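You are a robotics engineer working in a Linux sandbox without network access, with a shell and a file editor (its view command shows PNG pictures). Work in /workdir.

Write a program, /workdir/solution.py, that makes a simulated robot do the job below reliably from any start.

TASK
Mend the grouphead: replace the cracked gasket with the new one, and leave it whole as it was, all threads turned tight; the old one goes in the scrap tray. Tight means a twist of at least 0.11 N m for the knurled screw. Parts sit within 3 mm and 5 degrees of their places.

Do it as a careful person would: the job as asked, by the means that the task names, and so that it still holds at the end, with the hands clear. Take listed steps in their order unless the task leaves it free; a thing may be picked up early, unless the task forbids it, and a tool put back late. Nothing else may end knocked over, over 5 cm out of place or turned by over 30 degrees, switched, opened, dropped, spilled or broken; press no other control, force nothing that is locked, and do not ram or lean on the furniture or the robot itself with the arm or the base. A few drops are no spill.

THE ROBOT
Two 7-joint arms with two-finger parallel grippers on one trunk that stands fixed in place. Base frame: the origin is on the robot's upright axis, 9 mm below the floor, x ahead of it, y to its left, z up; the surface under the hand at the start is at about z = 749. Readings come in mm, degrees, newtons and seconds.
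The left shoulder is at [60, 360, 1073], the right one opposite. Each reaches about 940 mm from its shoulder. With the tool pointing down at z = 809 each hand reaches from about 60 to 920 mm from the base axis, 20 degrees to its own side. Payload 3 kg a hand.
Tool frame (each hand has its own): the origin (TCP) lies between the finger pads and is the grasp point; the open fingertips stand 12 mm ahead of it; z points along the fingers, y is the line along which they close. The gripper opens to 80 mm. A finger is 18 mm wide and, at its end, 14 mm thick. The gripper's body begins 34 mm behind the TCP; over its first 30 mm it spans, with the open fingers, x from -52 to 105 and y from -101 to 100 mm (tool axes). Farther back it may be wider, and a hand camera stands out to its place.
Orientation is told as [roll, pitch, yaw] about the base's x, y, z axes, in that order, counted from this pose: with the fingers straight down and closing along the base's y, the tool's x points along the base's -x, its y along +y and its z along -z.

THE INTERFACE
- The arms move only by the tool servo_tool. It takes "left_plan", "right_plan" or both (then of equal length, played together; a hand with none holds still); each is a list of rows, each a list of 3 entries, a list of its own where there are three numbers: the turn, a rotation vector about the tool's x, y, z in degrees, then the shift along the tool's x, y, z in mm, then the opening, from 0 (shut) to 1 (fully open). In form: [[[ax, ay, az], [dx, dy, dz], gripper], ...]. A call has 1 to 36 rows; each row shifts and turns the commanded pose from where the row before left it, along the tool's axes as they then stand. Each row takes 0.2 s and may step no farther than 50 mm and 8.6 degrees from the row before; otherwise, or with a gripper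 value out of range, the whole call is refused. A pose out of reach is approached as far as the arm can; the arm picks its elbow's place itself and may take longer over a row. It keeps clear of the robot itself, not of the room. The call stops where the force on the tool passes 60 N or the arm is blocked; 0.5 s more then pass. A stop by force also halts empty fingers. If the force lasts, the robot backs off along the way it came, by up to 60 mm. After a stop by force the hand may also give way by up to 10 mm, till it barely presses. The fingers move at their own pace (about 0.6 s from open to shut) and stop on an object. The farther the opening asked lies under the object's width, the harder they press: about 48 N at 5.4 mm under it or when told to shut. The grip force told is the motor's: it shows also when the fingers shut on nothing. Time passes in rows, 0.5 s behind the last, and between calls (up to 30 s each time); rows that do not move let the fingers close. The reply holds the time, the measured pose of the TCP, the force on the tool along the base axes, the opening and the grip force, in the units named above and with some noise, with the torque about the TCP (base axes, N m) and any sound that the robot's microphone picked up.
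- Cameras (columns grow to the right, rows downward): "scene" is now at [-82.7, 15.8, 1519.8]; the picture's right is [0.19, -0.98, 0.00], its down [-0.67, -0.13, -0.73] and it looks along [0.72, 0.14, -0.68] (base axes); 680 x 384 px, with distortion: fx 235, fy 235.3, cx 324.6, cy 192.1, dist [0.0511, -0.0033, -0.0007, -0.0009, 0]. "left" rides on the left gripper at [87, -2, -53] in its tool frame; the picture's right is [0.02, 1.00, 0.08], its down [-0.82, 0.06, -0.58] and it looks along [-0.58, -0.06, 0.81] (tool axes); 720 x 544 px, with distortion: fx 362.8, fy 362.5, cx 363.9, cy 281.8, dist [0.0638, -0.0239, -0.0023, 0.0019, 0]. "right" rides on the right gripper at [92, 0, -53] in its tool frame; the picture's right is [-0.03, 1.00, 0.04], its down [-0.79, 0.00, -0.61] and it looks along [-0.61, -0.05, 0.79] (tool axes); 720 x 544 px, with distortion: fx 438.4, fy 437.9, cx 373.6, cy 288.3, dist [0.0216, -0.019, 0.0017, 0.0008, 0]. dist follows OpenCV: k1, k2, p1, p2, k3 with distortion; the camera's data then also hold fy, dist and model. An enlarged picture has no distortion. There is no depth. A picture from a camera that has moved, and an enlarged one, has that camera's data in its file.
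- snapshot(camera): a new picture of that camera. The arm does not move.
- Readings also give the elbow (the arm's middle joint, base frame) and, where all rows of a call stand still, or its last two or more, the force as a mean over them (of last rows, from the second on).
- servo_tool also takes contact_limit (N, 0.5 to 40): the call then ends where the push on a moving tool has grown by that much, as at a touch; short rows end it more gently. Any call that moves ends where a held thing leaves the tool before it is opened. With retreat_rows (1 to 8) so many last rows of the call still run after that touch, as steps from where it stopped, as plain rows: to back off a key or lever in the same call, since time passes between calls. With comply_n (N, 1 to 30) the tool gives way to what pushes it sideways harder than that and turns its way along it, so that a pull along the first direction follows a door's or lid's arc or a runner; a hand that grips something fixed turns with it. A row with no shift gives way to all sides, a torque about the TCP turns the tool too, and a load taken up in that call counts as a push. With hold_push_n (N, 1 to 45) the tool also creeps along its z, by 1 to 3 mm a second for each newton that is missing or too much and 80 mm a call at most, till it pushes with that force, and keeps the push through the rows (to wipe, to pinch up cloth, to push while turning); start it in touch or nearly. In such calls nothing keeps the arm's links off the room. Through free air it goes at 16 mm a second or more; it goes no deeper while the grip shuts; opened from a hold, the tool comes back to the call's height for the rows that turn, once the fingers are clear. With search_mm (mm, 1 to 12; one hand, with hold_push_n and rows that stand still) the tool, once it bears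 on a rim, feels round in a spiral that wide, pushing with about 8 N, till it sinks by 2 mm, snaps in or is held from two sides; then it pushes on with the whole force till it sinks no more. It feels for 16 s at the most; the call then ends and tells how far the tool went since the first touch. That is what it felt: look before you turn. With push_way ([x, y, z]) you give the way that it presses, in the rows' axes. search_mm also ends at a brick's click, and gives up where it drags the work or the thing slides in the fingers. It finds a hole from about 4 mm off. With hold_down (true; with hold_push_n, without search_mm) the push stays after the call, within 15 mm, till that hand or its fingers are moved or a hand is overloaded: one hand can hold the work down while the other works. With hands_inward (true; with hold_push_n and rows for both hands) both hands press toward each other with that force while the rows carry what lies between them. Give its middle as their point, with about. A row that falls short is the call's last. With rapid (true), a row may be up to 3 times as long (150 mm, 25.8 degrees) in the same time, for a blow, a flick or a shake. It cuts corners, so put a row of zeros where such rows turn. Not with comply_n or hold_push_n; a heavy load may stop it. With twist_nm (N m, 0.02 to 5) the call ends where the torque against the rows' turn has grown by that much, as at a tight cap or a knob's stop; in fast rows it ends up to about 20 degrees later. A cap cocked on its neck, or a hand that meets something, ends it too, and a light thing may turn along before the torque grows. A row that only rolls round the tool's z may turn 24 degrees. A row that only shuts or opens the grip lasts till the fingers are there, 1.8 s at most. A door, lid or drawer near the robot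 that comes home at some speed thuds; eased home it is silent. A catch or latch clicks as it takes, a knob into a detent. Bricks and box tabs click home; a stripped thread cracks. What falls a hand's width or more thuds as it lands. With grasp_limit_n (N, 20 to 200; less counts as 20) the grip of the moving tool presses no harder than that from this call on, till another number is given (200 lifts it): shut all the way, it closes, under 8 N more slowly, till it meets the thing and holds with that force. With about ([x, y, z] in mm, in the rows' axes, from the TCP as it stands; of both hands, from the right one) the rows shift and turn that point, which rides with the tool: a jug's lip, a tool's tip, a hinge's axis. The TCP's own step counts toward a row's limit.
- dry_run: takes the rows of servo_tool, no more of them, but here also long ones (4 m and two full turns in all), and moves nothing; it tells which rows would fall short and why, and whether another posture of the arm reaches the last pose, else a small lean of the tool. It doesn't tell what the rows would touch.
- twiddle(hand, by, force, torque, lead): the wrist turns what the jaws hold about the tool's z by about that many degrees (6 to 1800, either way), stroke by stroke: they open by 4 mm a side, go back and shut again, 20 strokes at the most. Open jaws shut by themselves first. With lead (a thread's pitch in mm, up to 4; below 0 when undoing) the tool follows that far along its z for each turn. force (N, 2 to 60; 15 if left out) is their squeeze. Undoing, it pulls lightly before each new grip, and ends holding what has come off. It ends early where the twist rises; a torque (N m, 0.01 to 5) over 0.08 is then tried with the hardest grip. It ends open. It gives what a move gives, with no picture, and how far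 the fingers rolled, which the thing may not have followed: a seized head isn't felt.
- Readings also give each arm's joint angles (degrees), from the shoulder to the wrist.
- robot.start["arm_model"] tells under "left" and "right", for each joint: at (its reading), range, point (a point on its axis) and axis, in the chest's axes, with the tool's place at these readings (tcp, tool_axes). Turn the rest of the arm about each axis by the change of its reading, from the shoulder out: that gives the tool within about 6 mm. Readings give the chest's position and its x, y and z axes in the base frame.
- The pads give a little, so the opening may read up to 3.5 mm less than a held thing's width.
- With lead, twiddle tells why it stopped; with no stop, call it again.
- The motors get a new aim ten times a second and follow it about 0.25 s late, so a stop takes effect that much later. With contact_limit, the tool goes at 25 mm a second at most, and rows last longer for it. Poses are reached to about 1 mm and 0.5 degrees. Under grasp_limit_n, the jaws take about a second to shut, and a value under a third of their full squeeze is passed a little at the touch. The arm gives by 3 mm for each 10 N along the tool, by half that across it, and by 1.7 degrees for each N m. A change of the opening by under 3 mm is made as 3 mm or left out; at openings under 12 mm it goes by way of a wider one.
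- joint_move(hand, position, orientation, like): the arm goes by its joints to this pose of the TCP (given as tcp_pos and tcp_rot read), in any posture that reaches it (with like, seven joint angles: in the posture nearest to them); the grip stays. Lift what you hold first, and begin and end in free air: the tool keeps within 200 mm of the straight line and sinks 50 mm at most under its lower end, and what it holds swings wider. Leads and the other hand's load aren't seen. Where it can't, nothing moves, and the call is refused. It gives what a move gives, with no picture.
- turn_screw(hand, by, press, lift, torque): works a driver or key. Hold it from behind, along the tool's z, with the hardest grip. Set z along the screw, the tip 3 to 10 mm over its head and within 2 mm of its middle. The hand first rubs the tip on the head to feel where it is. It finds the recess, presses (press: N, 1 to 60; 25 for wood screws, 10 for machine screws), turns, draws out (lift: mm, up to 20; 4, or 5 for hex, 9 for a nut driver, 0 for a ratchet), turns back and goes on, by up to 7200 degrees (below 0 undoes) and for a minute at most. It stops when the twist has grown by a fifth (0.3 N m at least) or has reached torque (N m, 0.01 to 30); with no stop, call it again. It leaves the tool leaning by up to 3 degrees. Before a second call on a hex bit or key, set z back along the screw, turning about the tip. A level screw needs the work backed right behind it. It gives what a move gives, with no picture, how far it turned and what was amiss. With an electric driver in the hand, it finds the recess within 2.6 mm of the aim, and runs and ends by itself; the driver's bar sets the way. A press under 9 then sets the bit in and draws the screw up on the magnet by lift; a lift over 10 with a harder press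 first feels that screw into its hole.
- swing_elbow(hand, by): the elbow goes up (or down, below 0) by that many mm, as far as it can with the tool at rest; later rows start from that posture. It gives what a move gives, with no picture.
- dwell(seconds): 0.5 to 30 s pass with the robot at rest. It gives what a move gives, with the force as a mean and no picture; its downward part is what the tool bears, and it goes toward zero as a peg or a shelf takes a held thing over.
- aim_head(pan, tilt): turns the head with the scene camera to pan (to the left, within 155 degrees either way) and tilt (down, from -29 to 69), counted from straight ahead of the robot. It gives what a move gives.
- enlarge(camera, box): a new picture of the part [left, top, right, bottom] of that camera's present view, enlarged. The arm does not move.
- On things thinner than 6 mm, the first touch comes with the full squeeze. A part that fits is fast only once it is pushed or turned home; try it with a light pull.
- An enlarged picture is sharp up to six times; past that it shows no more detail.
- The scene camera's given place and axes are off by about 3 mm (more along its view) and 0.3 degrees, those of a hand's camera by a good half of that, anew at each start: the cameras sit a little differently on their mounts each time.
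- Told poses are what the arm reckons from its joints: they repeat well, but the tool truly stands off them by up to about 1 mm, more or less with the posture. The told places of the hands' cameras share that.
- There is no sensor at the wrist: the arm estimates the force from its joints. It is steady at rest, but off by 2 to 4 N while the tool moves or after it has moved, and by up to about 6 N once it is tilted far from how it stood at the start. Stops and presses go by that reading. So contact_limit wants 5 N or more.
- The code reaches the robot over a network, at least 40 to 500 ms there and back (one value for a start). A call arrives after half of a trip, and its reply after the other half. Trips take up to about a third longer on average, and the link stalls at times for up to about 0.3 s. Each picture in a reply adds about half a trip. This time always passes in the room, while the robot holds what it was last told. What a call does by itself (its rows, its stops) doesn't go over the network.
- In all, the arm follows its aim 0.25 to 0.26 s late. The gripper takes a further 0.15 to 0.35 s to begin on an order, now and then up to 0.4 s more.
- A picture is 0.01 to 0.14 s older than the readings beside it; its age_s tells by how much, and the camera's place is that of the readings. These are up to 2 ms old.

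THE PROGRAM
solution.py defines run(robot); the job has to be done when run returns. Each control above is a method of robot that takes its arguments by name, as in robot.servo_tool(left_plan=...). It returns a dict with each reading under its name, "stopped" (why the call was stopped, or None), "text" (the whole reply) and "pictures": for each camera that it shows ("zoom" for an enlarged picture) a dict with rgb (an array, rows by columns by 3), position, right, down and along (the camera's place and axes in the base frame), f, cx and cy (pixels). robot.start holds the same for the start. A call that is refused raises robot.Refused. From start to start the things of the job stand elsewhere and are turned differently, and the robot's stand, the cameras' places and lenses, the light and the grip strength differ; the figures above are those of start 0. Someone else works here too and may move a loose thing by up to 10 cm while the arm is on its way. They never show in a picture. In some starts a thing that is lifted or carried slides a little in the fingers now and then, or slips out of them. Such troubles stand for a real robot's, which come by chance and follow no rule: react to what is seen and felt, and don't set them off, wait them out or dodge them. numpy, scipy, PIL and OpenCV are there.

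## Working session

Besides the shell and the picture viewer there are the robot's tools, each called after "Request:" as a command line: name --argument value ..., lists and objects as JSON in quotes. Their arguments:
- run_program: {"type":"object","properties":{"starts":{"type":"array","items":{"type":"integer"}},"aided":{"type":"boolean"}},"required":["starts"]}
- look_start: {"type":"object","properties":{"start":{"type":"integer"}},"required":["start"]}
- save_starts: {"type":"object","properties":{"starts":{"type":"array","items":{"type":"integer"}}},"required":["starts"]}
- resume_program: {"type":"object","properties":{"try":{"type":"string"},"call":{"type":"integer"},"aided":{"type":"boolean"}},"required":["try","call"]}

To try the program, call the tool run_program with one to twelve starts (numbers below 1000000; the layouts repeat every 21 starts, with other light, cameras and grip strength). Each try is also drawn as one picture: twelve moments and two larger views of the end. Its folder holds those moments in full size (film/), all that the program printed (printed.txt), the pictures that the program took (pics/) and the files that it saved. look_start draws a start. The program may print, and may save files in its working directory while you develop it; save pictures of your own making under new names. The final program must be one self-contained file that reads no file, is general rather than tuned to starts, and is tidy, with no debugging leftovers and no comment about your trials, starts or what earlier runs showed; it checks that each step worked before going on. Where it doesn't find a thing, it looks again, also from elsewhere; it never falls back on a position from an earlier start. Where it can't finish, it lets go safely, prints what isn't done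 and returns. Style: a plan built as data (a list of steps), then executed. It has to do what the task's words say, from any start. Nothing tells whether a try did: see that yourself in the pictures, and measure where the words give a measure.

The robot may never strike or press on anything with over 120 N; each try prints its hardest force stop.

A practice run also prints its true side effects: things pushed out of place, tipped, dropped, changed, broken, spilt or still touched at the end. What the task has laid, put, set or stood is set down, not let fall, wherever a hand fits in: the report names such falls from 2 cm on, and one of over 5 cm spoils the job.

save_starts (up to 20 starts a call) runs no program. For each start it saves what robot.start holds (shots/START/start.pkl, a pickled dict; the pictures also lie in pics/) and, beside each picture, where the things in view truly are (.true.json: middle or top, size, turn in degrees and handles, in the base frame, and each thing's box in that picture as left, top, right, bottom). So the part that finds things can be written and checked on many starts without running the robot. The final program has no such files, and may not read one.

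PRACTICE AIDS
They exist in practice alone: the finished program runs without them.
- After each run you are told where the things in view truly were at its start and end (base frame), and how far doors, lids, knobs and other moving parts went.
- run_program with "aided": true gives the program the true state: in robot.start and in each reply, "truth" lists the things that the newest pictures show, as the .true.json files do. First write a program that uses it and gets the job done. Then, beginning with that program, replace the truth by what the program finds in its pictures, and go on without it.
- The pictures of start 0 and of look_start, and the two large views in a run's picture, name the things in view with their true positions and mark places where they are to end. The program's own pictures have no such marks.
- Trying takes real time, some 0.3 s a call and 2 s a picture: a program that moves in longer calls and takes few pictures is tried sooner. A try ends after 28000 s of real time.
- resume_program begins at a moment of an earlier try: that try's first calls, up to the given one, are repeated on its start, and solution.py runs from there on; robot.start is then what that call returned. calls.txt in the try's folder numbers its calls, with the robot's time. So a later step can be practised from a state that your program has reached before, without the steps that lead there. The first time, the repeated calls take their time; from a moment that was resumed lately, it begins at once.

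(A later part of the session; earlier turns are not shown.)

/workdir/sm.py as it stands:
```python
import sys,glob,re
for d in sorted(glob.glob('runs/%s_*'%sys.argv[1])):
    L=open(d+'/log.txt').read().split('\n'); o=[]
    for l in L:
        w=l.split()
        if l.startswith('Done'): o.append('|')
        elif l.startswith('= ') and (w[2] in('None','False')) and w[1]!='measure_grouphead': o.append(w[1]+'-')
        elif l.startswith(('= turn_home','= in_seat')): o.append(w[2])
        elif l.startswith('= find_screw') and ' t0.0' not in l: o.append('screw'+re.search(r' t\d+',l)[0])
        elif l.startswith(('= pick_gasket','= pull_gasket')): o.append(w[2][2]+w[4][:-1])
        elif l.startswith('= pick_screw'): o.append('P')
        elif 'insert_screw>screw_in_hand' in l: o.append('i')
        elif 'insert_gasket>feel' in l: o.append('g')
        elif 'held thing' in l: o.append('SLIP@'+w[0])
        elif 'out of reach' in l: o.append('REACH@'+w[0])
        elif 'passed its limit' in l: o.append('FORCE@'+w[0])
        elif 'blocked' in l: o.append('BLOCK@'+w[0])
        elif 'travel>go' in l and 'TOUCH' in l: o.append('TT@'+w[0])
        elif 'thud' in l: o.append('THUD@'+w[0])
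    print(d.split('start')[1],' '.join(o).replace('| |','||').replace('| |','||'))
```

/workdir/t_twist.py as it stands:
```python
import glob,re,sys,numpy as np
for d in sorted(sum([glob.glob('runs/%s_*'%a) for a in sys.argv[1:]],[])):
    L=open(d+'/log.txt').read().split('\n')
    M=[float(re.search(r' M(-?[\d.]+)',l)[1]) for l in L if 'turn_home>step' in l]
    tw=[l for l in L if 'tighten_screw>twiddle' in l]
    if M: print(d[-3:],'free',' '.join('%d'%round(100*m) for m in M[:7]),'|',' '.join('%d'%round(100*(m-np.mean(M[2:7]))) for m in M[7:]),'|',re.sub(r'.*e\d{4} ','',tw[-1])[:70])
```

```bash
cd /workdir && sed -n 1,370p src/40_job.py
```

```text
# ---------------------------------------------------------------- the job

@dataclass
class Hold:
    """A gasket in a hand: the side of the tool on which its middle lies (1 for the tool's y), and the tool's lean."""
    arm: Arm
    side: int
    lean: float = 0.0

    @property
    def load(self):
        return np.vstack([LOAD + [0, self.side * GASKET_MIDDLE, 0], FINGERS])

    def pose(self, middle, bottom, yaw, size):
        """The hand's pose for the gasket to lie level at this place."""
        rpy = np.array([0.0, self.lean, yaw])
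        axes = tool_axes(rpy)
        wall = at(middle, bottom + WALL_GAP + 3.0) - self.side * size * GASKET_MIDDLE * axes[:, 1]
        return wall - (TIP - 3.0) * axes[:, 2], rpy


class Job:
    def __init__(self, robot):
        self.robot = robot
        self.arms = [Arm(robot, name) for name in SIDE]
        self.bench_z, self.size = BENCH_GUESS, 1.0
        self.bench = self.worker = self.axis = self.yaw = None
        self.screen_at = self.screw_at = self.held = self.old_at = None
        self.failed_grips = []

    def level(self, height):
        return self.bench_z + self.size * height

    def on_axis(self, height):
        return at(self.axis, self.level(height))

    @property
    def round_head(self):
        """An opening with which the fingers pass the screw's head."""
        return 2 * self.size * HEAD_RADIUS + 12

    # ------------------------------------------------------------ looking

    def survey(self, pan=0.0):
        for arm in self.arms:
            arm.park()
        self.robot.aim_head(pan=pan, tilt=43.0)
        whole = View(self.robot.snapshot(camera="scene")["pictures"]["scene"])
        corners = np.array([at(WORK_MIDDLE + WORK_HALF * [i, j], self.bench_z) for i in (-1, 1) for j in (-1, 1)])
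        self.bench = Bench(View(enlarged(self.robot, "scene", whole, corners)), self.bench_z)
        if self.axis is not None:
            self.bench.cap(self.screen_at, 1.5 * self.size * SCREEN_RADIUS, self.screen_at[2] - self.bench_z)
            self.bench.add_fixture(self.axis, self.yaw, self.size)
        if self.screw_at is not None:
            self.bench.add(self.screw_at + HEAD_RADIUS * UP, 1.5 * HEAD_RADIUS)
        return self.bench

    def arm_for(self, point, preferred=None):
        if preferred and preferred.spare_reach(point + TIP * UP) > 10:
            return preferred
        return max(self.arms, key=lambda arm: arm.spare_reach(point))

    def look_at(self, arm, point, height, radius=None, wrist=0.0):
        pos = arm.within_reach(at(point, max(point[2] + height, self.level(TRAVEL))))
        self.travel(arm, pos, upright(arm.yaw_for(pos, wrist)), FULL_OPEN)
        return arm.look() if radius is None else arm.look(point, radius)

    def screen_near(self, guess, search):
        for wrist in (0.0, -70.0):
            view = self.look_at(self.worker, guess, 50.0 + search, 30.0 + search, wrist)
            found = find_screen(view, guess, self.size, search)
            if found:
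                return view, found[0]
        return view, find_upturned_screen(view, guess, self.size, search) if guess[2] < self.level(SEAT) else None

    def see_screen(self):
        """Finds the screen where it was left, or else on and around the grouphead."""
        around = [self.on_axis(SCREEN_HEIGHT) + 130 * heading(angle) for angle in (180.0, 110.0, 250.0, 45.0, 315.0)]
        for guess, search in [(self.screen_at, 15.0), (self.screen_at, 100.0), (self.on_axis(SCREEN_TOP), 60.0),
                              *((point, 90.0) for point in around)]:
            view, screen = self.screen_near(guess, search)
            if screen and search > 15:
                view, screen = self.screen_near(screen.middle, 15.0)
            if screen:
                for z in map(self.level, (SCREEN_HEIGHT, SCREEN_TOP)):
                    if screen.tilt < 3 and abs(screen.middle[2] - z) < 3.5:
                        screen = Round(at_height(view, screen.middle, z), UP)
                if screen.tilt > 171 and screen.middle[2] < self.bench_z + 3.5:
                    screen = Round(at_height(view, screen.middle, self.bench_z), -UP)
                self.screen_at = screen.middle
                return screen
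        raise Failure("the screen is nowhere to be seen")

    def screw_near(self, guess):
        views = [self.look_at(self.worker, guess, 60.0, 45.0, wrist) for wrist in (-140.0, 80.0, -20.0)]
        return find_screw(views, guess, self.size, 25.0)

    def screw_places(self):
        """Where the screw may be: where it was left, around that, on the grouphead, anywhere on the bench."""
        yield self.screw_at
        lying = self.level(HEAD_RADIUS)
        for guess, search in ((at(self.screw_at, lying), 110.0), (self.on_axis(SCREEN_TOP + HEAD_RADIUS), 35.0)):
            for wrist in (0.0, -150.0):
                yield from screw_marks(self.look_at(self.worker, guess, 150.0, wrist=wrist), guess, self.size, search)[:2]
        yield from screw_marks(self.survey().view, at(WORK_MIDDLE, lying), self.size, WORK_HALF)

    def see_screw(self):
        for place in self.screw_places():
            screw = self.screw_near(place)
            if screw:
                self.screw_at = screw.middle
                return screw
        raise Failure("the screw is nowhere to be seen")

    def see_post(self):
        """Measures the axis anew on the bare post."""
        guess = self.on_axis(POST_TOP)
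        marks = [find_post(self.look_at(self.worker, guess, 55.0, 45.0, wrist), guess, self.size)
                 for wrist in (-90.0, 90.0)]
        marks = [mark for mark in marks if mark is not None]
        if marks:
            self.axis = at(np.mean(marks, 0), self.bench_z)

    def in_seat(self, colour):
        """Whether a gasket of this colour lies level on the seat. The rim hides its outer wall."""
        place = self.on_axis(SEAT + GASKET_HEIGHT / 2)
        for wrist in (0.0, -150.0):
            view = self.look_at(self.worker, place, 115.0, 50.0, wrist)
            gasket, share = fit_walls(view, colour(view), Round(place, UP), self.size, GASKET_WALLS[1:])
            offset = gasket.middle - place
            if share > 0.5 and gasket.tilt < 7.5 and np.hypot(*offset[:2]) < 3.5 and -9.0 < offset[2] < 3.5:
                return True
        return False

    def see_gasket(self, colour, preferred, hint=None):
        """Finds a loose gasket, by the head camera and then from close by. Gives the hand that looked, too."""
        for pan, wrist in ((0.0, 0.0), (12.0, -70.0), (-12.0, 60.0)):
            view = self.survey(pan).view
            lying = self.level(GASKET_HEIGHT / 2)
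            marks = ring_marks(view, colour(view), at(WORK_MIDDLE, lying), self.size, WORK_HALF)
            for mark in ([] if hint is None else [at(hint, lying)]) + marks + [self.on_axis(SEAT)]:
                arm = self.arm_for(mark, preferred)
                gasket = find_gasket(self.look_at(arm, mark, 150.0, wrist=wrist), colour, mark, self.size, 110.0)
                if gasket:
                    arm = self.arm_for(gasket.middle, preferred)
                    close = self.look_at(arm, gasket.middle, 90.0, 70.0, wrist)
                    gasket = find_gasket(close, colour, gasket.middle, self.size, 25.0)
                if gasket:
                    if gasket.tilt < 6 and gasket.middle[2] < lying + 12:
                        gasket = Round(at_height(close, gasket.middle, lying), UP)
                    self.bench.cap(gasket.middle, 46.0 * self.size, max(0.0, gasket.middle[2] - lying))
                    return arm, gasket
        raise Failure("the gasket is nowhere to be seen")

    def see_tray(self, preferred):
        for pan, wrist in ((0.0, 0.0), (12.0, -70.0), (-12.0, 60.0)):
            tray = self.survey(pan).tray
            if tray:
                arm = self.arm_for(tray.middle, preferred)
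                view = self.look_at(arm, tray.middle, 170.0, wrist=wrist)
                tray = find_tray(view, tray.middle, 110.0)
                if tray:
                    return arm, tray, view
        raise Failure("the scrap tray is nowhere to be seen")

    # ------------------------------------------------------------ moving

    def travel(self, arm, pos, rpy, opening):
        """Brings an empty hand to a pose in free air, over the top of all things."""
        for other in self.arms:
            if other is not arm:
                other.park()
        if apart(arm.pos, arm.shoulder) < 420:
            arm.unfold(pos)
        if apart(arm.pos, pos) > 3 or np.abs(wrap(arm.rpy - rpy)).max() > 3:
            height = max(pos[2], self.level(TRAVEL))
            arm.rise(self.level(TRAVEL))
            if not arm.go(arm.within_reach(at(pos, height), rpy, 0.0), rpy) and "force" in arm.stopped:
                raise Failure("the hand met something on its way")
        else:
            arm.rise(pos[2])
        if abs(arm.width - opening) > 2:
            arm.grip(opening)
        if np.linalg.norm(arm.aim_pos - pos) > 1.5:
            arm.go(pos, rpy, 10.0, 10.0 if pos[2] < self.level(TRAVEL) - 1 else None)

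    def pose_costs(self, arm, poses, outline):
        """How awkward each pose is: crowded by things, like a grip that failed, or far out."""
        costs = np.zeros(len(poses))
        for height, weight in ((self.bench.height, 0.5), (self.bench.fixture, 8.0)):
            lowest = self.bench.lowest([(pos, tool_axes(rpy)) for pos, rpy in poses], outline, height)
            crowding = np.maximum(lowest - [pos[2] for pos, _ in poses], 0)
            costs += 40 * (crowding > 0) + weight * crowding
        for bad_pos, bad_rpy in self.failed_grips:
            costs += [80 * (apart(pos, bad_pos) < 25 and abs(wrap(rpy[2] - bad_rpy[2])) < 35) for pos, rpy in poses]
        reach = np.array([arm.spare_reach(pos, rpy) for pos, rpy in poses])
        wrist = np.array([arm.wrist_for(pos, rpy[2]) for pos, rpy in poses])
        costs += 10 * np.maximum(6 - reach, 0) - 0.5 * np.minimum(reach, 25) + 0.03 * np.abs(wrist - arm.wrist)
        return np.where((reach > -7) & (wrist >= WRIST_RANGE[0]) & (wrist <= WRIST_RANGE[1]), costs, np.inf)

    def best_pose(self, arm, poses, outline, costs=0.0):
        """The index of the least awkward pose, or None if all are out of reach."""
        costs = costs + self.pose_costs(arm, poses, outline)
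        return int(costs.argmin()) if np.isfinite(costs.min()) else None

    def grip_across(self, part, pos, rpy, radius):
        """Grips a round part across its diameter, and notes how it lies in the hand."""
        arm, width = self.worker, 2 * self.size * radius
        self.travel(arm, pos - 24 * tool_axes(rpy)[:, 2], rpy, width + 13)
        arm.go(pos, rpy, 3.0, 6.0)
        if arm.pos[2] < pos[2] + 4 and abs(arm.grip(0.0, 28) - width) < 3.8:
            self.held = part.moved(arm.axes.T, -arm.axes.T @ arm.pos)
            return True
        arm.grip(width + 13)
        self.failed_grips.append((pos, rpy))
        return False

    def resting_pose(self, place, rpy, profile):
        """The hand's pose for the held part to touch down with the lower end of its axis over this place."""
        part = self.held.moved(tool_axes(rpy), np.zeros(3))
        lowest = part.circles(self.size * profile)[:, 2].min()
        return place - at(part.middle + self.size * profile[-1, 1] * part.normal, lowest), rpy

    def carry(self, arm, pos, rpy, load):
        """Takes a held part to just above a place, keeping as low as the things between allow."""
        held = arm.width
        way = [(arm.aim_pos, arm.aim_axes)] + arm.way_to(at(pos, arm.aim_pos[2]), rpy, 18.0)
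        floor = self.bench.lowest(way, np.vstack([HAND_BODY, load]), self.bench.height) + 3.0
        floor = ndimage.maximum_filter1d(np.maximum(floor, self.bench_z + TIP + 18), 3)
        floor[0] = max(floor[0], arm.pos[2] + 14)
        steps = np.arange(len(way))
        heights = np.max(floor - 14.0 * np.abs(steps[:, None] - steps), 1)
        return arm.holding and arm.go(at(arm.aim_pos, heights[0]), step=10.0) and arm.width > held - 3.5 \
            and arm.follow([(at(p, z), axes) for (p, axes), z in zip(way, heights)][1:]) and arm.width > held - 3.5

    def let_go(self, arm):
        arm.grip(arm.width + 9.0)
        arm.go(arm.aim_pos - 25 * arm.aim_axes[:, 2], step=8.0)

    def deliver(self, arm, pos, rpy, load):
        """Carries a held part to a pose, lowers it till it touches and lets go. False if it did not get there."""
        if not self.carry(arm, pos, rpy, load) or not arm.go(pos + 6 * UP, rpy, 4.0, 7.0):
            return False
        if not arm.feel(pos - 8 * UP, rpy, 5.0) or not arm.holding or arm.pos[2] > pos[2] + 5:
            return False
        self.let_go(arm)
        return True

    def put_down(self, arm):
        """Sets whatever the hand still holds down right below it."""
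        if arm.holding:
            arm.go(at(arm.pos, self.bench_z + TIP), None, 3.0, 6.0)
            self.let_go(arm)

    def spot_aside(self, outward):
        """A free place for the working hand, by this angle outside the line from the grouphead to its shoulder."""
        arm = self.worker
        return self.bench.free_spot(self.axis + 200 * heading(bearing(arm.shoulder - self.axis) - outward * arm.side), [arm])

    def spot_between_hands(self):
        return self.bench.free_spot(at([self.axis[0] - 190, 0], self.bench_z), self.arms)

    # ------------------------------------------------------------ the screw

    def feel_head(self):
        """How far the screw's head, or what lies on the axis in its stead, stands above its place when tight."""
        rpy, seated = upright(self.yaw), self.on_axis(SCREEN_TOP + HEAD_HEIGHT) + TIP * UP
        self.travel(self.worker, seated + (self.size * THREAD_LENGTH + 6) * UP, rpy, 3.0)
        self.worker.feel(seated - 5 * UP, rpy, 5.0)
        return self.worker.pos[2] - seated[2]

    def straddle_head(self, rise):
        rpy, pos = upright(self.yaw), self.on_axis(SCREEN_TOP + HEAD_HEIGHT / 2) + (rise + SCREW_GRIP) * UP
        self.travel(self.worker, pos + 11 * UP, rpy, self.round_head)
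        self.worker.go(pos, rpy, 3.0, 6.0)

    def twiddle(self, by, **options):
        self.worker.take(self.robot.twiddle(hand=self.worker.name, by=by, **options))
        self.worker.opening = self.worker.width
        return self.worker.stopped

    def turn_home(self):
        """Turns the screw on by small steps. Gives the twist borne, over what the wrist reads when turning freely."""
        arm, readings = self.worker, []

        def step(angle=2.5):
            arm.play([[[0, 0, angle / 2], [0, 0, 0], arm.opening / FULL_OPEN]] * 2)
            return arm.twist

        step(-30.0)
        free = np.mean([step() for _ in range(14)][2:])
        arm.grip(0.0)
        while len(readings) < 5 or len(readings) < 20 and np.mean(readings[-5:]) < TWIST_AIM:
            readings.append(step() - free)
        held = arm.holding
        arm.grip(self.round_head)
        return held * np.convolve(readings, np.ones(5) / 5, "valid").max()

    def pick_screw(self, screw):
        """Grips the screw across its head, in a way that lets the hand turn a fallen screw a stage toward upright.

        Gives the tilt at which the screw can then be set down, or None if the grip failed.
        """
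        arm, along = self.worker, bearing(screw.normal)
        tilt = 0.0 if screw.tilt < 62 else max(SCREW_PROPPED, screw.tilt - LEAN_MOST - LEAN_BACK)
        lean = min(0.0, LEAN_MOST + tilt - screw.tilt)
        if screw.tilt in (0, 180):
            ways = [([0.0, lean, self.yaw + turn], -tilt, 0.1 * abs(turn)) for turn in range(-180, 180, 30)]
        else:
            ways = [([0.0, lean, along + 180], -tilt, 0.0), (upright(along), screw.tilt, 30.0)]
        poses = [(screw.middle - SCREW_GRIP * tool_axes(rpy)[:, 2], np.array(rpy)) for rpy, _, _ in ways]
        best = self.best_pose(arm, poses, HAND_BODY, np.array([cost for _, _, cost in ways]))
        if best is None:
            raise Failure("the screw lies out of reach")
        return ways[best][1] if self.grip_across(screw, *poses[best], HEAD_RADIUS) else None

    def screw_in_hand(self):
        """Looks how the screw now sits in the fingers."""
        arm = self.worker
        guess = self.held.moved(arm.axes, arm.pos)
        screw = find_head(arm.look(guess.middle, 28.0), guess, self.size) or guess
        self.held = screw.moved(arm.axes.T, -arm.axes.T @ arm.pos)
        return screw

    def lean_for(self, tilt, yaw):
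        """The hand's orientation that gives the held screw this tilt."""
        return np.array([0.0, wrap(tilt - facing(FINGERS_DOWN @ self.held.normal, 0.0)[1]), yaw])

    def set_screw_aside(self, tilt):
        arm, spot = self.worker, self.spot_aside(40.0)
        yaws = [arm.yaw_for(spot, wrist) for wrist in (0.0, 45.0, 90.0, -90.0, -135.0, -180.0)]
        poses = [self.resting_pose(spot, self.lean_for(tilt, yaw), SCREW_PROFILE) for yaw in yaws]
        pos, rpy = poses[self.best_pose(arm, poses, HAND_BODY) or 0]
        if self.carry(arm, pos, rpy, SCREW_LOAD):
            if tilt == 0:
                self.screw_in_hand()
                pos, rpy = self.resting_pose(spot, self.lean_for(tilt, rpy[2]), SCREW_PROFILE)
            arm.go(pos + 5 * UP, rpy, 3.0, 6.0)
            arm.feel(pos - 5 * UP, rpy, 5.0)
            self.screw_at = arm.pos + arm.axes @ self.held.middle
            self.let_go(arm)
        else:
            self.put_down(arm)
            self.screw_at = at(arm.pos, self.level(HEAD_RADIUS))

    def insert_screw(self):
        """Puts the held screw's tip into the hole; a touch beside the hole tells how deep it has to sink."""
        arm, hole, rpy = self.worker, self.screen_at, upright(self.yaw)
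        if not self.carry(arm, hole, rpy, SCREW_LOAD):
            return False
        above = arm.aim_pos[2]
        for shift in NUDGES[:7]:
            view = arm.look(hole, 42.0)
            found = find_screen(view, hole, self.size)
            hole = at_height(view, found[0].middle, hole[2]) if found else hole
            if not arm.holding or self.screw_in_hand().tilt > 6 or apart(hole, self.axis) > 2.5:
                return False
            pos, _ = self.resting_pose(at(0.7 * hole + 0.3 * self.axis + shift, hole[2]), rpy, SCREW_PROFILE)
            depths = []
            for aim in (pos + 7.0 * self.size * heading(self.yaw + 90), pos):
                arm.go(at(arm.aim_pos, max(arm.aim_pos[2], pos[2] + 4)), None, 2.0)
                arm.settle(aim + 4 * UP, rpy)
                arm.go(aim - 8 * UP, rpy, 0.7, 5.0)
                depths.append(pos[2] - arm.pos[2])
            if arm.holding and depths[1] > max(depths[0], -1.0) + 1.2:
                self.screw_at = arm.pos - SCREW_GRIP * UP
                self.let_go(arm)
                return True
            arm.go(at(arm.pos, above), rpy, 4.0)
        return False
```

```bash
cd /workdir && sed -n 371,720p src/40_job.py
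```

```text
    # ------------------------------------------------------------ the gaskets

    def pull_gasket(self):
        """Grips the gasket in the seat at a notch, with one finger in the narrow gap between it and the post."""
        arm, hold = self.worker, Hold(self.worker, -self.worker.side)
        pos, rpy = hold.pose(self.axis, self.level(SEAT), self.yaw, self.size)
        notch = heading(self.yaw + 90.0 * arm.side)
        self.travel(arm, at(pos + notch, self.level(POST_TOP) + TIP + 5), rpy, SEAT_OPENING)
        for outward in (0.8, -0.2, 1.8, -1.2):
            arm.go(at(pos + outward * notch, arm.pos[2] + 2), rpy, 2.0)
            arm.feel(pos + outward * notch, rpy, 8.0)
            if arm.pos[2] < pos[2] + 3:
                return hold if self.grip_wall(arm) else None
        return None

    def grip_wall(self, arm):
        if abs(arm.grip(0.0, 30) - self.size * (GASKET_OUTER - GASKET_INNER)) < 3.5:
            return True
        arm.grip(SEAT_OPENING)
        return False

    def pick_gasket(self, gasket, holds):
        """Grips a loose gasket by its wall in the easiest of these ways. None if that did not work."""
        arm, bottom = holds[0].arm, gasket.middle[2] - self.size * GASKET_HEIGHT / 2
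        choices = [(hold, yaw) for hold in holds for yaw in np.arange(0.0, 360.0, 10.0)]
        rises = [self.size * GASKET_MIDDLE * gasket.spokes(yaw - 90.0 * hold.side)[2] for hold, yaw in choices]
        poses = [hold.pose(gasket.middle, bottom + rise, yaw, self.size) for (hold, yaw), rise in zip(choices, rises)]
        opening = SEAT_OPENING + 2 if apart(gasket.middle, self.axis) < 8 else WALL_OPENING
        fingers = [[0.0, side * (opening / 2 + FINGER_THICK), TIP - 3.0] for side in (-1, 1)]
        best = self.best_pose(arm, poses, np.vstack([HAND_BODY, fingers]), np.array([h.lean for h, _ in choices]))
        if best is None:
            raise Failure("the gasket lies out of reach")
        pos, rpy = poses[best]
        self.travel(arm, pos + 16 * UP, rpy, opening)
        if arm.feel(pos - (10 if gasket.tilt < 6 else 2) * UP, rpy):
            arm.go(at(pos, arm.pos[2] + WALL_GAP - 0.05 * rpy[1]), rpy)
        if arm.pos[2] < pos[2] + 5 and self.grip_wall(arm):
            return choices[best][0]
        self.failed_grips.append(poses[best])
        return None

    def lay_gasket(self, hold, places, bottom):
        """Sets the held gasket down at the easiest of these places, each a middle and a yaw of the hand."""
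        poses = [hold.pose(middle, bottom, yaw, self.size) for middle, yaw in places]
        best = self.best_pose(hold.arm, poses, HAND_BODY)
        return best is not None and self.deliver(hold.arm, *poses[best], hold.load)

    def lay_between_hands(self, hold):
        spot = self.spot_between_hands()
        if self.lay_gasket(hold, [(spot, yaw) for yaw in np.arange(0.0, 360.0, 10.0)], self.bench_z):
            return spot
        self.put_down(hold.arm)
        return hold.arm.pos

    def lay_in_tray(self, hold, tray):
        corners = tray.bearing + np.arange(45.0, 360.0, 90.0)
        places = [(tray.middle - 4 * heading(corner), corner + 90.0 * hold.side) for corner in corners]
        return self.lay_gasket(hold, places, self.bench_z + TRAY_FLOOR)

    def leave_seat(self):
        """Lets the gasket go and draws the inner finger up along the post, where it cannot drag the gasket along."""
        arm, rpy = self.worker, upright(self.yaw)
        notch = heading(self.yaw + 90.0 * arm.side)
        arm.opening = SEAT_OPENING
        arm.go(arm.aim_pos + 0.4 * notch, rpy, 0.1)
        arm.opening = SEAT_OPENING + 4
        beside_post = self.axis + (self.size * POST_RADIUS + FINGER_THICK + arm.opening / 2) * notch
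        arm.go(at(beside_post, arm.pos[2] + 3), rpy, 0.7)
        arm.go(at(beside_post, arm.pos[2] + 27), rpy, 3.0)

    def insert_gasket(self, hold):
        """Lowers the held gasket into the seat, feeling round wherever it lands on the rim."""
        arm = hold.arm
        pos, rpy = hold.pose(self.axis, self.level(SEAT), self.yaw, self.size)
        if not self.carry(arm, pos, rpy, hold.load):
            return False
        place = self.on_axis(SEAT + GASKET_HEIGHT / 2)
        expected = place + arm.pos - pos
        view = arm.look(expected, 55.0)
        gasket, share = fit_walls(view, redness(view), Round(expected, UP), self.size, GASKET_WALLS)
        if share < 0.35 or gasket.tilt > 5:
            return False
        post = find_post(view, self.on_axis(POST_TOP), self.size)
        pos = arm.pos + at(place if post is None else post, place[2]) - gasket.middle
        for shift in NUDGES:
            arm.settle(pos + shift + 20 * UP, rpy)
            arm.feel(pos + shift - 5 * UP, rpy, 7.0)
            if not arm.holding:
                break
            if arm.pos[2] < pos[2] + 3.0:
                self.leave_seat()
                return True
            arm.go(at(arm.pos, pos[2] + 20), rpy, 5.0)
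        return False

    # ------------------------------------------------------------ the screen

    def pick_screen(self, screen):
        """Grips the screen by its upper edge, which is the flange if it is upturned."""
        if screen.tilt < 90:
            normal, radius, height = screen.normal, SCREEN_RADIUS, SCREEN_GRIP
        else:
            normal, radius, height = -screen.normal, FLANGE_RADIUS, self.size * SCREEN_HEIGHT + FLANGE_GRIP
        turns = np.arange(-180.0, 180.0, 180.0 if apart(screen.middle, self.axis) < 15 else 15.0)
        poses = [(screen.middle + height * normal, facing(normal, self.yaw + turn)) for turn in turns]
        fingers = [[0.0, side * (radius + 14), TIP - 2.0] for side in (-1, 1)]
        best = self.best_pose(self.worker, poses, np.vstack([HAND_BODY, fingers]), 0.2 * np.abs(turns))
        if best is None:
            raise Failure("the screen lies out of reach")
        return self.grip_across(screen, *poses[best], radius)

    def turn_screen_over(self):
        """Offers the held, upturned screen to the other hand, which takes it by its top. Gives the hand that has it."""
        giver, taker = sorted(self.arms, key=lambda arm: arm is not self.worker)
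        giver.rise(self.level(TRAVEL))
        for arm, gap in ((giver, 0.0), (taker, 110.0)):
            arm.unfold(arm.shoulder + heading(0.0))
            arm.swing(MEETING + [0.0, arm.side * gap, 0.0], [-90.0 * arm.side, 45.0 * arm.side, 0.0])
        screen = self.held.moved(giver.axes, giver.pos)
        taker.grip(FULL_OPEN)
        taker.go(screen.middle + 30 * screen.normal, step=15.0)
        taken = taker.go(screen.middle + SCREEN_GRIP * screen.normal, None, 3.0, 8.0) \
            and abs(taker.grip(0.0, 28) - 2 * self.size * SCREEN_RADIUS) < 3.8
        holder, other = (taker, giver) if taken else (giver, taker)
        self.held = screen.moved(holder.axes.T, -holder.axes.T @ holder.pos)
        other.grip(FULL_OPEN)
        other.go(other.aim_pos - 110 * other.aim_axes[:, 2], step=12.0)
        other.unfold(other.shoulder + heading(0.0))
        other.park()
        holder.unfold(holder.shoulder + heading(0.0))
        return holder

    def lay_screen_aside(self):
        if self.held.normal[2] > 0:
            arm, spot = self.turn_screen_over(), self.spot_between_hands()
        else:
            arm, spot = self.worker, self.spot_aside(10.0)
        self.deliver(arm, *self.resting_pose(spot, upright(self.yaw), SCREEN_PROFILE), LOAD)
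        self.put_down(arm)
        self.screen_at = at(arm.pos, self.level(SCREEN_HEIGHT))

    def place_screen(self):
        arm, rpy, place = self.worker, upright(self.yaw), self.on_axis(SCREEN_TOP)
        if self.held.normal[2] > 0 or not self.carry(arm, place, rpy, LOAD):
            return False
        expected = arm.pos - SCREEN_GRIP * UP
        found = find_screen(arm.look(expected, 40.0), expected, self.size)
        if found and found[0].tilt > 6:
            return False
        pos = place + arm.pos - (found[0].middle if found else expected)
        arm.settle(pos + 5 * UP, rpy)
        arm.feel(pos - 4 * UP, rpy)
        self.let_go(arm)
        self.screen_at = place
        return True

    # ------------------------------------------------------------ the steps

    def find_grouphead(self):
        for pan in (0.0, 15.0, -15.0):
            for mark in self.survey(pan).fixture_marks():
                self.worker = self.arm_for(mark)
                _, screen = self.screen_near(at(mark, self.level(SCREEN_TOP)), 50.0)
                if screen:
                    self.worker, self.screen_at = self.arm_for(screen.middle), screen.middle
                    return
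        raise Failure("the grouphead is nowhere to be seen")

    def sight_screen(self, guess, stations):
        arm, sightings = self.worker, []
        for wrist, height in stations:
            pos = arm.within_reach(guess + height * UP, spare=4.0)
            self.travel(arm, pos, upright(arm.yaw_for(pos, wrist)), FULL_OPEN)
            view = arm.look(guess, 42.0)
            found = find_screen(view, guess, self.size)
            if found:
                sightings.append((view, *found[1:]))
        if len(sightings) < 2:
            raise Failure("the group screen cannot be measured")
        return sightings

    def measure_grouphead(self):
        """Views from all round give the axis, the size and the camera's error; a touch gives the height."""
        arm = self.worker
        sightings = self.sight_screen(self.screen_at, ((0, 130), (-80, 90), (-165, 60)))
        arm.mount_error, top, self.size = calibrate(sightings, self.screen_at)
        rpy = upright(arm.rpy[2])
        self.travel(arm, top + (TIP + 14) * UP, rpy, self.round_head)
        if not arm.feel(top + (TIP - 12) * UP, rpy, 5.0):
            raise Failure("the group screen is not where it was seen")
        top = at(top, arm.pos[2] - TIP)
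        sightings += self.sight_screen(top, ((-165, 20), (-90, 20), (90, 20), (0, 20)))
        arm.mount_error, top, self.size = calibrate(sightings, top, height_doubt=0.05)
        self.bench_z = top[2] - self.size * SCREEN_TOP
        self.axis, self.screen_at = at(top, self.bench_z), top
        self.yaw = plate_bearing(self.look_at(arm, top, 130.0), self.on_axis(PLATE_TOP))

    def undo_screw(self):
        self.survey()
        for _ in range(9):
            self.straddle_head(self.feel_head())
            if "come off" in self.twiddle(-1800, force=40, lead=-0.85 * self.size * THREAD_PITCH):
                self.worker.opening, self.held = 0.0, Round(SCREW_GRIP * UP, -UP)
                return
        raise Failure("the screw does not come out of its thread")

    def stand_screw_aside(self):
        self.set_screw_aside(0.0)
        for _ in range(4):
            screw = self.see_screw()
            if screw.middle[2] < self.level(SEAT):
                return
            if screw.tilt == 0 and apart(screw.middle, self.axis) < 2.5:
                self.undo_screw()
                self.set_screw_aside(0.0)
            elif (tilt := self.pick_screw(screw)) is not None:
                self.set_screw_aside(tilt)
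        raise Failure("the screw does not come off the grouphead")

    def remove_screen(self):
        for _ in range(5):
            self.survey()
            screen = self.see_screen()
            if screen.tilt == 0 and screen.middle[2] < self.level(SEAT):
                return
            if self.pick_screen(screen):
                self.lay_screen_aside()
        raise Failure("the screen does not come off")

    def remove_gasket(self):
        for _ in range(5):
            arm, tray, _ = self.see_tray(self.worker)
            self.see_post()
            hold = self.pull_gasket()
            if hold and arm is hold.arm and self.lay_in_tray(hold, tray):
                self.old_at = tray.middle
            elif hold:
                self.old_at = self.lay_between_hands(hold)
            if self.old_at is not None and not self.in_seat(darkness):
                return
        raise Failure("the cracked gasket does not come out")

    def scrap_gasket(self):
        for _ in range(7):
            tray_arm, tray, view = self.see_tray(self.worker)
            gasket = find_gasket(view, darkness, at(tray.middle, self.level(GASKET_HEIGHT)), self.size, 40.0)
            if gasket and gasket.tilt < 8 and tray.room_at(gasket.middle) > 0.75 * self.size * GASKET_OUTER:
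                return
            arm, gasket = self.see_gasket(darkness, tray_arm, self.old_at)
            hold = self.pick_gasket(gasket, [Hold(arm, side, lean) for side in (1, -1) for lean in LEANS])
            if hold and not (arm is tray_arm and self.lay_in_tray(hold, tray)):
                self.old_at = self.lay_between_hands(hold)
        raise Failure("the cracked gasket does not get into the scrap tray")

    def fit_gasket(self):
        self.see_post()
        for _ in range(8):
            arm, gasket = self.see_gasket(redness, self.worker)
            direct = arm is self.worker and arm.spare_reach(gasket.middle + TIP * UP) > 10 and gasket.tilt < 4
            holds = [Hold(arm, -arm.side)] if direct else [Hold(arm, side, lean) for side in (1, -1) for lean in LEANS]
            hold = self.pick_gasket(gasket, holds)
            if hold and direct:
                self.insert_gasket(hold)
            if arm.holding:
                self.lay_between_hands(hold)
            elif self.in_seat(redness):
                return
        raise Failure("the new gasket does not go into its seat")

    def refit_screen(self):
        for _ in range(6):
            screen = self.see_screen()
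            if screen.tilt == 0 and np.linalg.norm(screen.middle - self.on_axis(SCREEN_TOP)) < 1.6:
                return
            self.see_post()
            self.survey()
            if self.pick_screen(self.see_screen()) and not self.place_screen():
                self.lay_screen_aside()
        raise Failure("the screen does not go back into its place")

    def refit_screw(self):
        for _ in range(24):
            self.refit_screen()
            self.survey()
            screw = self.see_screw()
            tilt = self.pick_screw(screw)
            if tilt is None:
                continue
            if screw.tilt > 0 or not self.insert_screw():
                self.set_screw_aside(tilt)
            elif self.feel_head() > 3.0:
                return
        raise Failure("the screw does not go back into its hole")

    def tighten_screw(self):
        rise = self.feel_head()
        for _ in range(12):
            self.straddle_head(rise)
            stopped = self.twiddle(1800, force=20, lead=0.95 * self.size * THREAD_PITCH, torque=TWIST_LEAST)
            before, rise = rise, self.feel_head()
            if rise < -2.5 or "nothing" in stopped:
                self.refit_screw()
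                rise = self.feel_head()
            elif rise < 1.5 and (stopped or before - rise < 0.6):
                self.straddle_head(rise)
                if self.turn_home() > TWIST_LEAST:
                    return
        raise Failure("the screw does not come tight")

    def clear_hands(self):
        for arm in self.arms:
            self.put_down(arm)
            arm.park()


PLAN = [
    ("find the grouphead", Job.find_grouphead),
    ("measure the grouphead", Job.measure_grouphead),
    ("undo the knurled screw", Job.undo_screw),
    ("stand the screw aside", Job.stand_screw_aside),
    ("lift off the screen", Job.remove_screen),
    ("take out the cracked gasket", Job.remove_gasket),
    ("put the cracked gasket in the scrap tray", Job.scrap_gasket),
    ("fit the new gasket", Job.fit_gasket),
    ("put back the screen", Job.refit_screen),
    ("put back the screw", Job.refit_screw),
    ("turn the screw tight", Job.tighten_screw),
    ("clear the hands", Job.clear_hands),
]


def run(robot):
    job = Job(robot)
    for number, (name, step) in enumerate(PLAN):
        try:
            step(job)
        except (Failure, robot.Refused) as trouble:
            print(f"Stopped: {trouble}. Not done: {'; '.join(name for name, _ in PLAN[number:])}.")
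            job.clear_hands()
            return
        print(f"Done: {name}.")
```

Request:
run_program --starts '[303,304,306,307,308,309,310,311,312,313,314,315]'

```text
start 303: the program ran to its end; ended at 894 s after 354 calls; force stops 0; side effects: none; picture: runs/060_start303/film.png
truly, at the start (base frame, mm): new gasket middle [865.0, -214.0, 750.0], turned -60.0 degrees; group screen middle [779.0, -74.0, 809.0], turned -81.0 degrees; knurled screw middle [779.0, -74.0, 816.0], turned -81.0 degrees; cracked gasket middle [779.0, -74.0, 797.0], turned -81.0 degrees; scrap tray top [711.0, 170.0, 749.0], turned -92.0 degrees; scrap tray middle [711.0, 170.0, 759.0], turned -92.0 degrees; screw holder middle [753.0, -272.0, 770.0], turned 102.0 degrees
truly, at the end (base frame, mm): new gasket middle [779.0, -75.0, 797.0], turned -71.0 degrees; group screen middle [778.0, -75.0, 809.0], turned -82.0 degrees; knurled screw middle [779.0, -74.0, 816.0], turned -169.0 degrees; cracked gasket middle [708.0, 168.0, 753.0], turned -88.0 degrees; scrap tray top [711.0, 170.0, 749.0], turned -92.0 degrees
Done: clear the hands.

start 304: the program ran to its end; ended at 933 s after 385 calls; force stops 0; side effects: none; picture: runs/060_start304/film.png
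truly, at the start (base frame, mm): new gasket middle [859.0, -396.0, 753.0], turned -179.0 degrees; group screen middle [781.0, -137.0, 812.0], turned -94.0 degrees; knurled screw middle [781.0, -137.0, 820.0], turned -94.0 degrees; cracked gasket middle [781.0, -137.0, 800.0], turned -94.0 degrees; scrap tray top [765.0, 110.0, 753.0], turned -93.0 degrees; screw holder middle [694.0, -335.0, 757.0], turned -142.0 degrees; scrap tray middle [765.0, 110.0, 762.0], turned -93.0 degrees; returned grouphead middle [806.0, -139.0, 787.0], turned -94.0 degrees
truly, at the end (base frame, mm): new gasket middle [781.0, -137.0, 800.0], turned 176.0 degrees; group screen middle [780.0, -137.0, 812.0], turned -70.0 degrees; knurled screw middle [781.0, -136.0, 820.0], turned 75.0 degrees; cracked gasket middle [763.0, 109.0, 757.0], turned -86.0 degrees; scrap tray top [765.0, 110.0, 753.0], turned -93.0 degrees; screw holder middle [694.0, -335.0, 757.0], turned -142.0 degrees
Done: clear the hands.

start 306: the program ran to its end; ended at 952 s after 359 calls; force stops 0; side effects: none; picture: runs/060_start306/film.png
truly, at the start (base frame, mm): new gasket middle [684.0, -436.0, 747.0], turned -149.0 degrees; group screen middle [753.0, -141.0, 809.0], turned -94.0 degrees; knurled screw middle [753.0, -141.0, 818.0], turned -94.0 degrees; cracked gasket middle [753.0, -141.0, 797.0], turned -94.0 degrees; scrap tray top [737.0, 123.0, 747.0], turned -84.0 degrees; scrap tray middle [737.0, 123.0, 757.0], turned -84.0 degrees; screw holder middle [606.0, -316.0, 751.0], turned -97.0 degrees; returned grouphead middle [780.0, -143.0, 783.0], turned -94.0 degrees
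truly, at the end (base frame, mm): new gasket middle [753.0, -141.0, 797.0], turned -143.0 degrees; group screen middle [754.0, -140.0, 809.0], turned -95.0 degrees; knurled screw middle [753.0, -141.0, 818.0], turned 85.0 degrees; cracked gasket middle [733.0, 120.0, 751.0], turned -92.0 degrees; scrap tray top [737.0, 123.0, 747.0], turned -84.0 degrees; screw holder middle [606.0, -316.0, 751.0], turned -97.0 degrees
Done: clear the hands.

start 307: the program ran to its end; ended at 934 s after 328 calls; force stops 0; side effects: none; picture: runs/060_start307/film.png
truly, at the start (base frame, mm): new gasket middle [792.0, -73.0, 750.0], turned 21.0 degrees; group screen middle [748.0, 180.0, 813.0], turned -77.0 degrees; knurled screw middle [748.0, 180.0, 822.0], turned -77.0 degrees; cracked gasket middle [748.0, 180.0, 801.0], turned -77.0 degrees; scrap tray top [702.0, 412.0, 750.0], turned -93.0 degrees; scrap tray middle [702.0, 412.0, 760.0], turned -93.0 degrees; screw holder middle [694.0, -30.0, 754.0], turned -45.0 degrees; returned grouphead middle [774.0, 186.0, 787.0], turned -77.0 degrees
truly, at the end (base frame, mm): new gasket middle [747.0, 180.0, 801.0], turned -64.0 degrees; group screen middle [748.0, 180.0, 813.0], turned -78.0 degrees; knurled screw middle [747.0, 180.0, 822.0], turned -56.0 degrees; cracked gasket middle [704.0, 409.0, 754.0], turned -48.0 degrees; scrap tray top [702.0, 412.0, 750.0], turned -93.0 degrees; scrap tray middle [702.0, 412.0, 760.0], turned -93.0 degrees
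Done: clear the hands.

start 308: the program ran to its end; ended at 1174 s after 423 calls; force stops 0; side effects: none; picture: runs/060_start308/film.png
truly, at the start (base frame, mm): new gasket middle [884.0, -110.0, 736.0], turned -153.0 degrees; group screen middle [754.0, 40.0, 793.0], turned -88.0 degrees; knurled screw middle [754.0, 40.0, 801.0], turned -88.0 degrees; cracked gasket middle [754.0, 40.0, 782.0], turned -88.0 degrees; scrap tray top [720.0, 264.0, 736.0], turned -95.0 degrees; screw holder middle [705.0, -101.0, 740.0], turned -144.0 degrees; scrap tray middle [720.0, 264.0, 747.0], turned -95.0 degrees
truly, at the end (base frame, mm): new gasket middle [755.0, 41.0, 782.0], turned -112.0 degrees; group screen middle [755.0, 39.0, 793.0], turned -79.0 degrees; knurled screw middle [754.0, 40.0, 801.0], turned -157.0 degrees; cracked gasket middle [722.0, 261.0, 740.0], turned -50.0 degrees; scrap tray top [720.0, 264.0, 736.0], turned -95.0 degrees
Done: clear the hands.

start 309: the program ran to its end; ended at 921 s after 348 calls; force stops 0; side effects: none; picture: runs/060_start309/film.png
truly, at the start (base frame, mm): 
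truly, at the end (base frame, mm): 
Done: clear the hands.

start 310: the program ran to its end; ended at 911 s after 354 calls; force stops 0; side effects: none; picture: runs/060_start310/film.png
truly, at the start (base frame, mm): new gasket middle [792.0, -271.0, 740.0], turned -62.0 degrees; group screen middle [768.0, -116.0, 804.0], turned -92.0 degrees; knurled screw middle [768.0, -116.0, 813.0], turned -92.0 degrees; cracked gasket middle [768.0, -116.0, 791.0], turned -92.0 degrees; scrap tray top [753.0, 122.0, 739.0], turned -103.0 degrees; screw holder middle [676.0, -282.0, 744.0], turned -69.0 degrees; scrap tray middle [753.0, 122.0, 749.0], turned -103.0 degrees; returned grouphead middle [796.0, -117.0, 777.0], turned -92.0 degrees
truly, at the end (base frame, mm): new gasket middle [768.0, -116.0, 791.0], turned -104.0 degrees; group screen middle [767.0, -115.0, 804.0], turned -63.0 degrees; knurled screw middle [768.0, -115.0, 813.0], turned -172.0 degrees; cracked gasket middle [750.0, 118.0, 744.0], turned -108.0 degrees; scrap tray top [753.0, 122.0, 739.0], turned -103.0 degrees
Done: clear the hands.

start 311: the program ran to its end; ended at 948 s after 370 calls; force stops 0; side effects: none; picture: runs/060_start311/film.png
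truly, at the start (base frame, mm): new gasket middle [799.0, -156.0, 754.0], turned 179.0 degrees; group screen middle [750.0, 8.0, 816.0], turned -86.0 degrees; knurled screw middle [750.0, 8.0, 824.0], turned -86.0 degrees; cracked gasket middle [750.0, 8.0, 803.0], turned -86.0 degrees; scrap tray top [718.0, 245.0, 753.0], turned -70.0 degrees; scrap tray middle [718.0, 245.0, 763.0], turned -70.0 degrees; screw holder middle [674.0, -185.0, 758.0], turned -135.0 degrees; returned grouphead middle [777.0, 9.0, 790.0], turned -86.0 degrees
truly, at the end (base frame, mm): new gasket middle [750.0, 8.0, 803.0], turned -157.0 degrees; group screen middle [750.0, 7.0, 816.0], turned -89.0 degrees; knurled screw middle [750.0, 8.0, 824.0], turned 7.0 degrees; cracked gasket middle [717.0, 241.0, 758.0], turned -115.0 degrees; scrap tray top [718.0, 245.0, 753.0], turned -70.0 degrees
Done: clear the hands.

start 312: the program ran to its end; ended at 939 s after 375 calls; force stops 0; side effects: none; picture: runs/060_start312/film.png
truly, at the start (base frame, mm): new gasket middle [774.0, -209.0, 745.0], turned 3.0 degrees; group screen middle [766.0, 6.0, 810.0], turned -97.0 degrees; knurled screw middle [766.0, 6.0, 818.0], turned -97.0 degrees; cracked gasket middle [766.0, 6.0, 797.0], turned -97.0 degrees; scrap tray top [759.0, 259.0, 745.0], turned -113.0 degrees; screw holder middle [608.0, -162.0, 749.0], turned -154.0 degrees; scrap tray middle [759.0, 259.0, 755.0], turned -113.0 degrees; returned grouphead middle [794.0, 2.0, 783.0], turned -97.0 degrees
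truly, at the end (base frame, mm): new gasket middle [766.0, 7.0, 797.0], turned -85.0 degrees; group screen middle [766.0, 6.0, 810.0], turned -100.0 degrees; knurled screw middle [766.0, 6.0, 818.0], turned -92.0 degrees; cracked gasket middle [762.0, 253.0, 749.0], turned -69.0 degrees; scrap tray top [759.0, 257.0, 745.0], turned -114.0 degrees
Done: clear the hands.

start 313: the program ran to its end; ended at 883 s after 343 calls; force stops 0; side effects: none; picture: runs/060_start313/film.png
truly, at the start (base frame, mm): new gasket middle [747.0, -53.0, 735.0], turned -166.0 degrees; group screen middle [753.0, 244.0, 796.0], turned -77.0 degrees; knurled screw middle [753.0, 244.0, 804.0], turned -77.0 degrees; cracked gasket middle [753.0, 244.0, 784.0], turned -77.0 degrees; scrap tray top [674.0, 483.0, 734.0], turned -84.0 degrees; scrap tray middle [674.0, 483.0, 744.0], turned -84.0 degrees; returned grouphead middle [779.0, 250.0, 770.0], turned -77.0 degrees
truly, at the end (base frame, mm): new gasket middle [753.0, 245.0, 784.0], turned -177.0 degrees; group screen middle [752.0, 244.0, 796.0], turned -78.0 degrees; knurled screw middle [752.0, 244.0, 804.0], turned -23.0 degrees; cracked gasket middle [677.0, 481.0, 739.0], turned -39.0 degrees; scrap tray top [675.0, 484.0, 734.0], turned -84.0 degrees; scrap tray middle [675.0, 484.0, 744.0], turned -84.0 degrees
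Done: clear the hands.

start 314: the program ran to its end; ended at 993 s after 339 calls; force stops 0; side effects: none; picture: runs/060_start314/film.png
truly, at the start (base frame, mm): new gasket middle [764.0, -75.0, 737.0], turned 76.0 degrees; group screen middle [773.0, 71.0, 793.0], turned -92.0 degrees; knurled screw middle [773.0, 71.0, 801.0], turned -92.0 degrees; cracked gasket middle [773.0, 71.0, 782.0], turned -92.0 degrees; scrap tray top [755.0, 345.0, 737.0], turned -104.0 degrees; screw holder middle [615.0, -55.0, 757.0], turned -60.0 degrees; scrap tray middle [755.0, 345.0, 746.0], turned -104.0 degrees; returned grouphead middle [798.0, 70.0, 770.0], turned -92.0 degrees
truly, at the end (base frame, mm): new gasket middle [773.0, 72.0, 782.0], turned -180.0 degrees; group screen middle [773.0, 71.0, 793.0], turned -49.0 degrees; knurled screw middle [773.0, 71.0, 801.0], turned 8.0 degrees; cracked gasket middle [757.0, 342.0, 741.0], turned -59.0 degrees; scrap tray top [756.0, 345.0, 737.0], turned -104.0 degrees
Done: clear the hands.

start 315: the program ran to its end; ended at 1019 s after 350 calls; force stops 0; side effects: none; picture: runs/060_start315/film.png
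truly, at the start (base frame, mm): new gasket middle [834.0, -147.0, 753.0], turned 120.0 degrees; group screen middle [780.0, 75.0, 815.0], turned -81.0 degrees; knurled screw middle [780.0, 75.0, 823.0], turned -81.0 degrees; cracked gasket middle [780.0, 75.0, 802.0], turned -81.0 degrees; scrap tray top [725.0, 311.0, 753.0], turned -86.0 degrees; screw holder middle [655.0, -56.0, 774.0], turned -105.0 degrees; scrap tray middle [725.0, 311.0, 763.0], turned -86.0 degrees; returned grouphead middle [807.0, 79.0, 789.0], turned -81.0 degrees
truly, at the end (base frame, mm): new gasket middle [780.0, 76.0, 802.0], turned 137.0 degrees; group screen middle [780.0, 75.0, 815.0], turned -82.0 degrees; knurled screw middle [780.0, 75.0, 823.0], turned 11.0 degrees; cracked gasket middle [728.0, 308.0, 757.0], turned -41.0 degrees; scrap tray top [725.0, 311.0, 753.0], turned -86.0 degrees
Done: clear the hands.
```

```bash
cd /workdir && cp solution.py old/sol_060.py && python3 sm.py 060 | cut -c1-260; python3 t_twist.py 060 | cut -c1-200
```

```text
303 ||||| r0 in_seat- | find_gasket- l0 | find_post- r16 r0 g True || P i | 0.32 ||
304 ||||| r0 in_seat- | find_gasket- l0 | r0 r0 g True || P i | 0.23 ||
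306 ||||| r0 in_seat- | find_gasket- l0 | r0 g True || P i | 0.27 ||
307 ||||| l0 in_seat- || r0 l0 g True || P i | 0.32 ||
308 ||||| l0 in_seat- || r24 l0 g True || pick_screw- find_screw- find_screw- screw t180 P REACH@298 REACH@299 screw t52 P P i | 0.31 ||
309 ||||| r0 in_seat- | find_gasket- l8 | r0 g True || P i | 0.31 ||
310 ||||| r0 in_seat- | find_gasket- l0 | r0 g True || P i | 0.32 ||
311 ||||| l0 in_seat- || r0 l0 g True | pick_screen- find_screen- find_screen- find_upturned_screen- | P i | 0.23 ||
312 ||||| l0 in_seat- || find_post- r0 l0 g True | pick_screen- find_screen- find_screen- find_upturned_screen- | P i | 0.26 ||
313 ||| SLIP@72 carry- || l0 in_seat- || find_post- r0 l0 g True | find_post- | P i | 0.29 ||
314 ||||| l0 in_seat- || r24 l0 g True || P i | 0.31 ||
315 ||||| l0 in_seat- || find_post- r0 pick_gasket- in_seat- l0 g True | find_post- | P i | 0.32 ||
303 free -11 -13 -7 -9 -12 -14 -4 | 0 -3 0 3 10 10 1 3 24 31 39 35 39 | the twist at the wrist rose to the torque asked for fingers rolled: 95
304 free 0 2 -1 -1 -3 -3 4 | -1 5 2 -3 11 7 10 -1 1 17 15 22 21 30 15 28 19 31 26 24 20 28 15 12 9 -2 1 19 | the twist at the wrist rose to the torque asked for fingers rolled: 94
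306 free -2 0 6 -8 -1 -18 -2 | -5 -3 -5 4 -2 0 -7 -2 18 19 22 29 20 19 28 25 15 16 27 12 7 11 7 18 14 42 31 20 | the twist at the wrist rose to the torque asked for fingers rolled: 2.
307 free 3 -4 -3 -4 -10 -15 -24 | -15 2 7 1 7 6 7 1 5 7 6 24 30 20 25 23 32 32 36 39 | the twist at the wrist rose to the torque asked for fingers rolled: 10
308 free 10 23 10 4 -2 20 16 | 7 -6 -3 -10 -14 4 2 -9 8 9 28 14 12 30 20 39 17 18 29 12 30 41 32 | the twist at the wrist rose to the torque asked for fingers rolled: 82
309 free 27 23 19 17 21 34 16 | -3 -8 -7 1 1 -1 -3 -13 17 35 23 7 18 14 35 33 45 | the twist at the wrist rose to the torque asked for fingers rolled: 40
310 free 3 7 -2 4 5 18 12 | 5 -1 -1 7 2 -1 -2 8 15 13 32 41 28 29 27 28 16 45 42 39 | the twist at the wrist rose to the torque asked for fingers rolled: 22
311 free 2 -2 5 -4 4 -4 11 | -10 -15 10 7 7 -5 14 2 -3 11 16 27 23 10 13 13 19 4 -8 10 7 29 30 21 25 12 25 8 | the twist at the wrist rose to the torque asked for fingers rolled: 55
312 free -4 -7 -12 -12 -1 3 6 | 7 6 -6 10 10 1 4 -3 14 19 12 21 20 26 21 27 26 12 24 22 27 31 22 36 27 16 22 30 | the twist at the wrist rose to the torque asked for fingers rolled: 15
313 free 6 11 10 3 2 2 3 | -4 -6 -9 -4 -6 -6 -9 -6 3 6 7 7 21 29 18 21 32 24 21 19 8 2 5 -4 2 5 20 17 | the twist at the wrist rose to the torque asked for fingers rolled: 11
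314 free 1 -11 4 1 -5 -9 -7 | -14 -7 -13 -15 -8 9 3 -14 17 15 7 10 5 -4 -6 11 17 26 27 24 31 | the twist at the wrist rose to the torque asked for fingers rolled: 81
315 free -8 -4 -8 -6 -4 -4 -3 | 2 -2 -4 -2 -2 1 2 2 18 21 28 35 37 39 | the twist at the wrist rose to the torque asked for fingers rolled: 36
```

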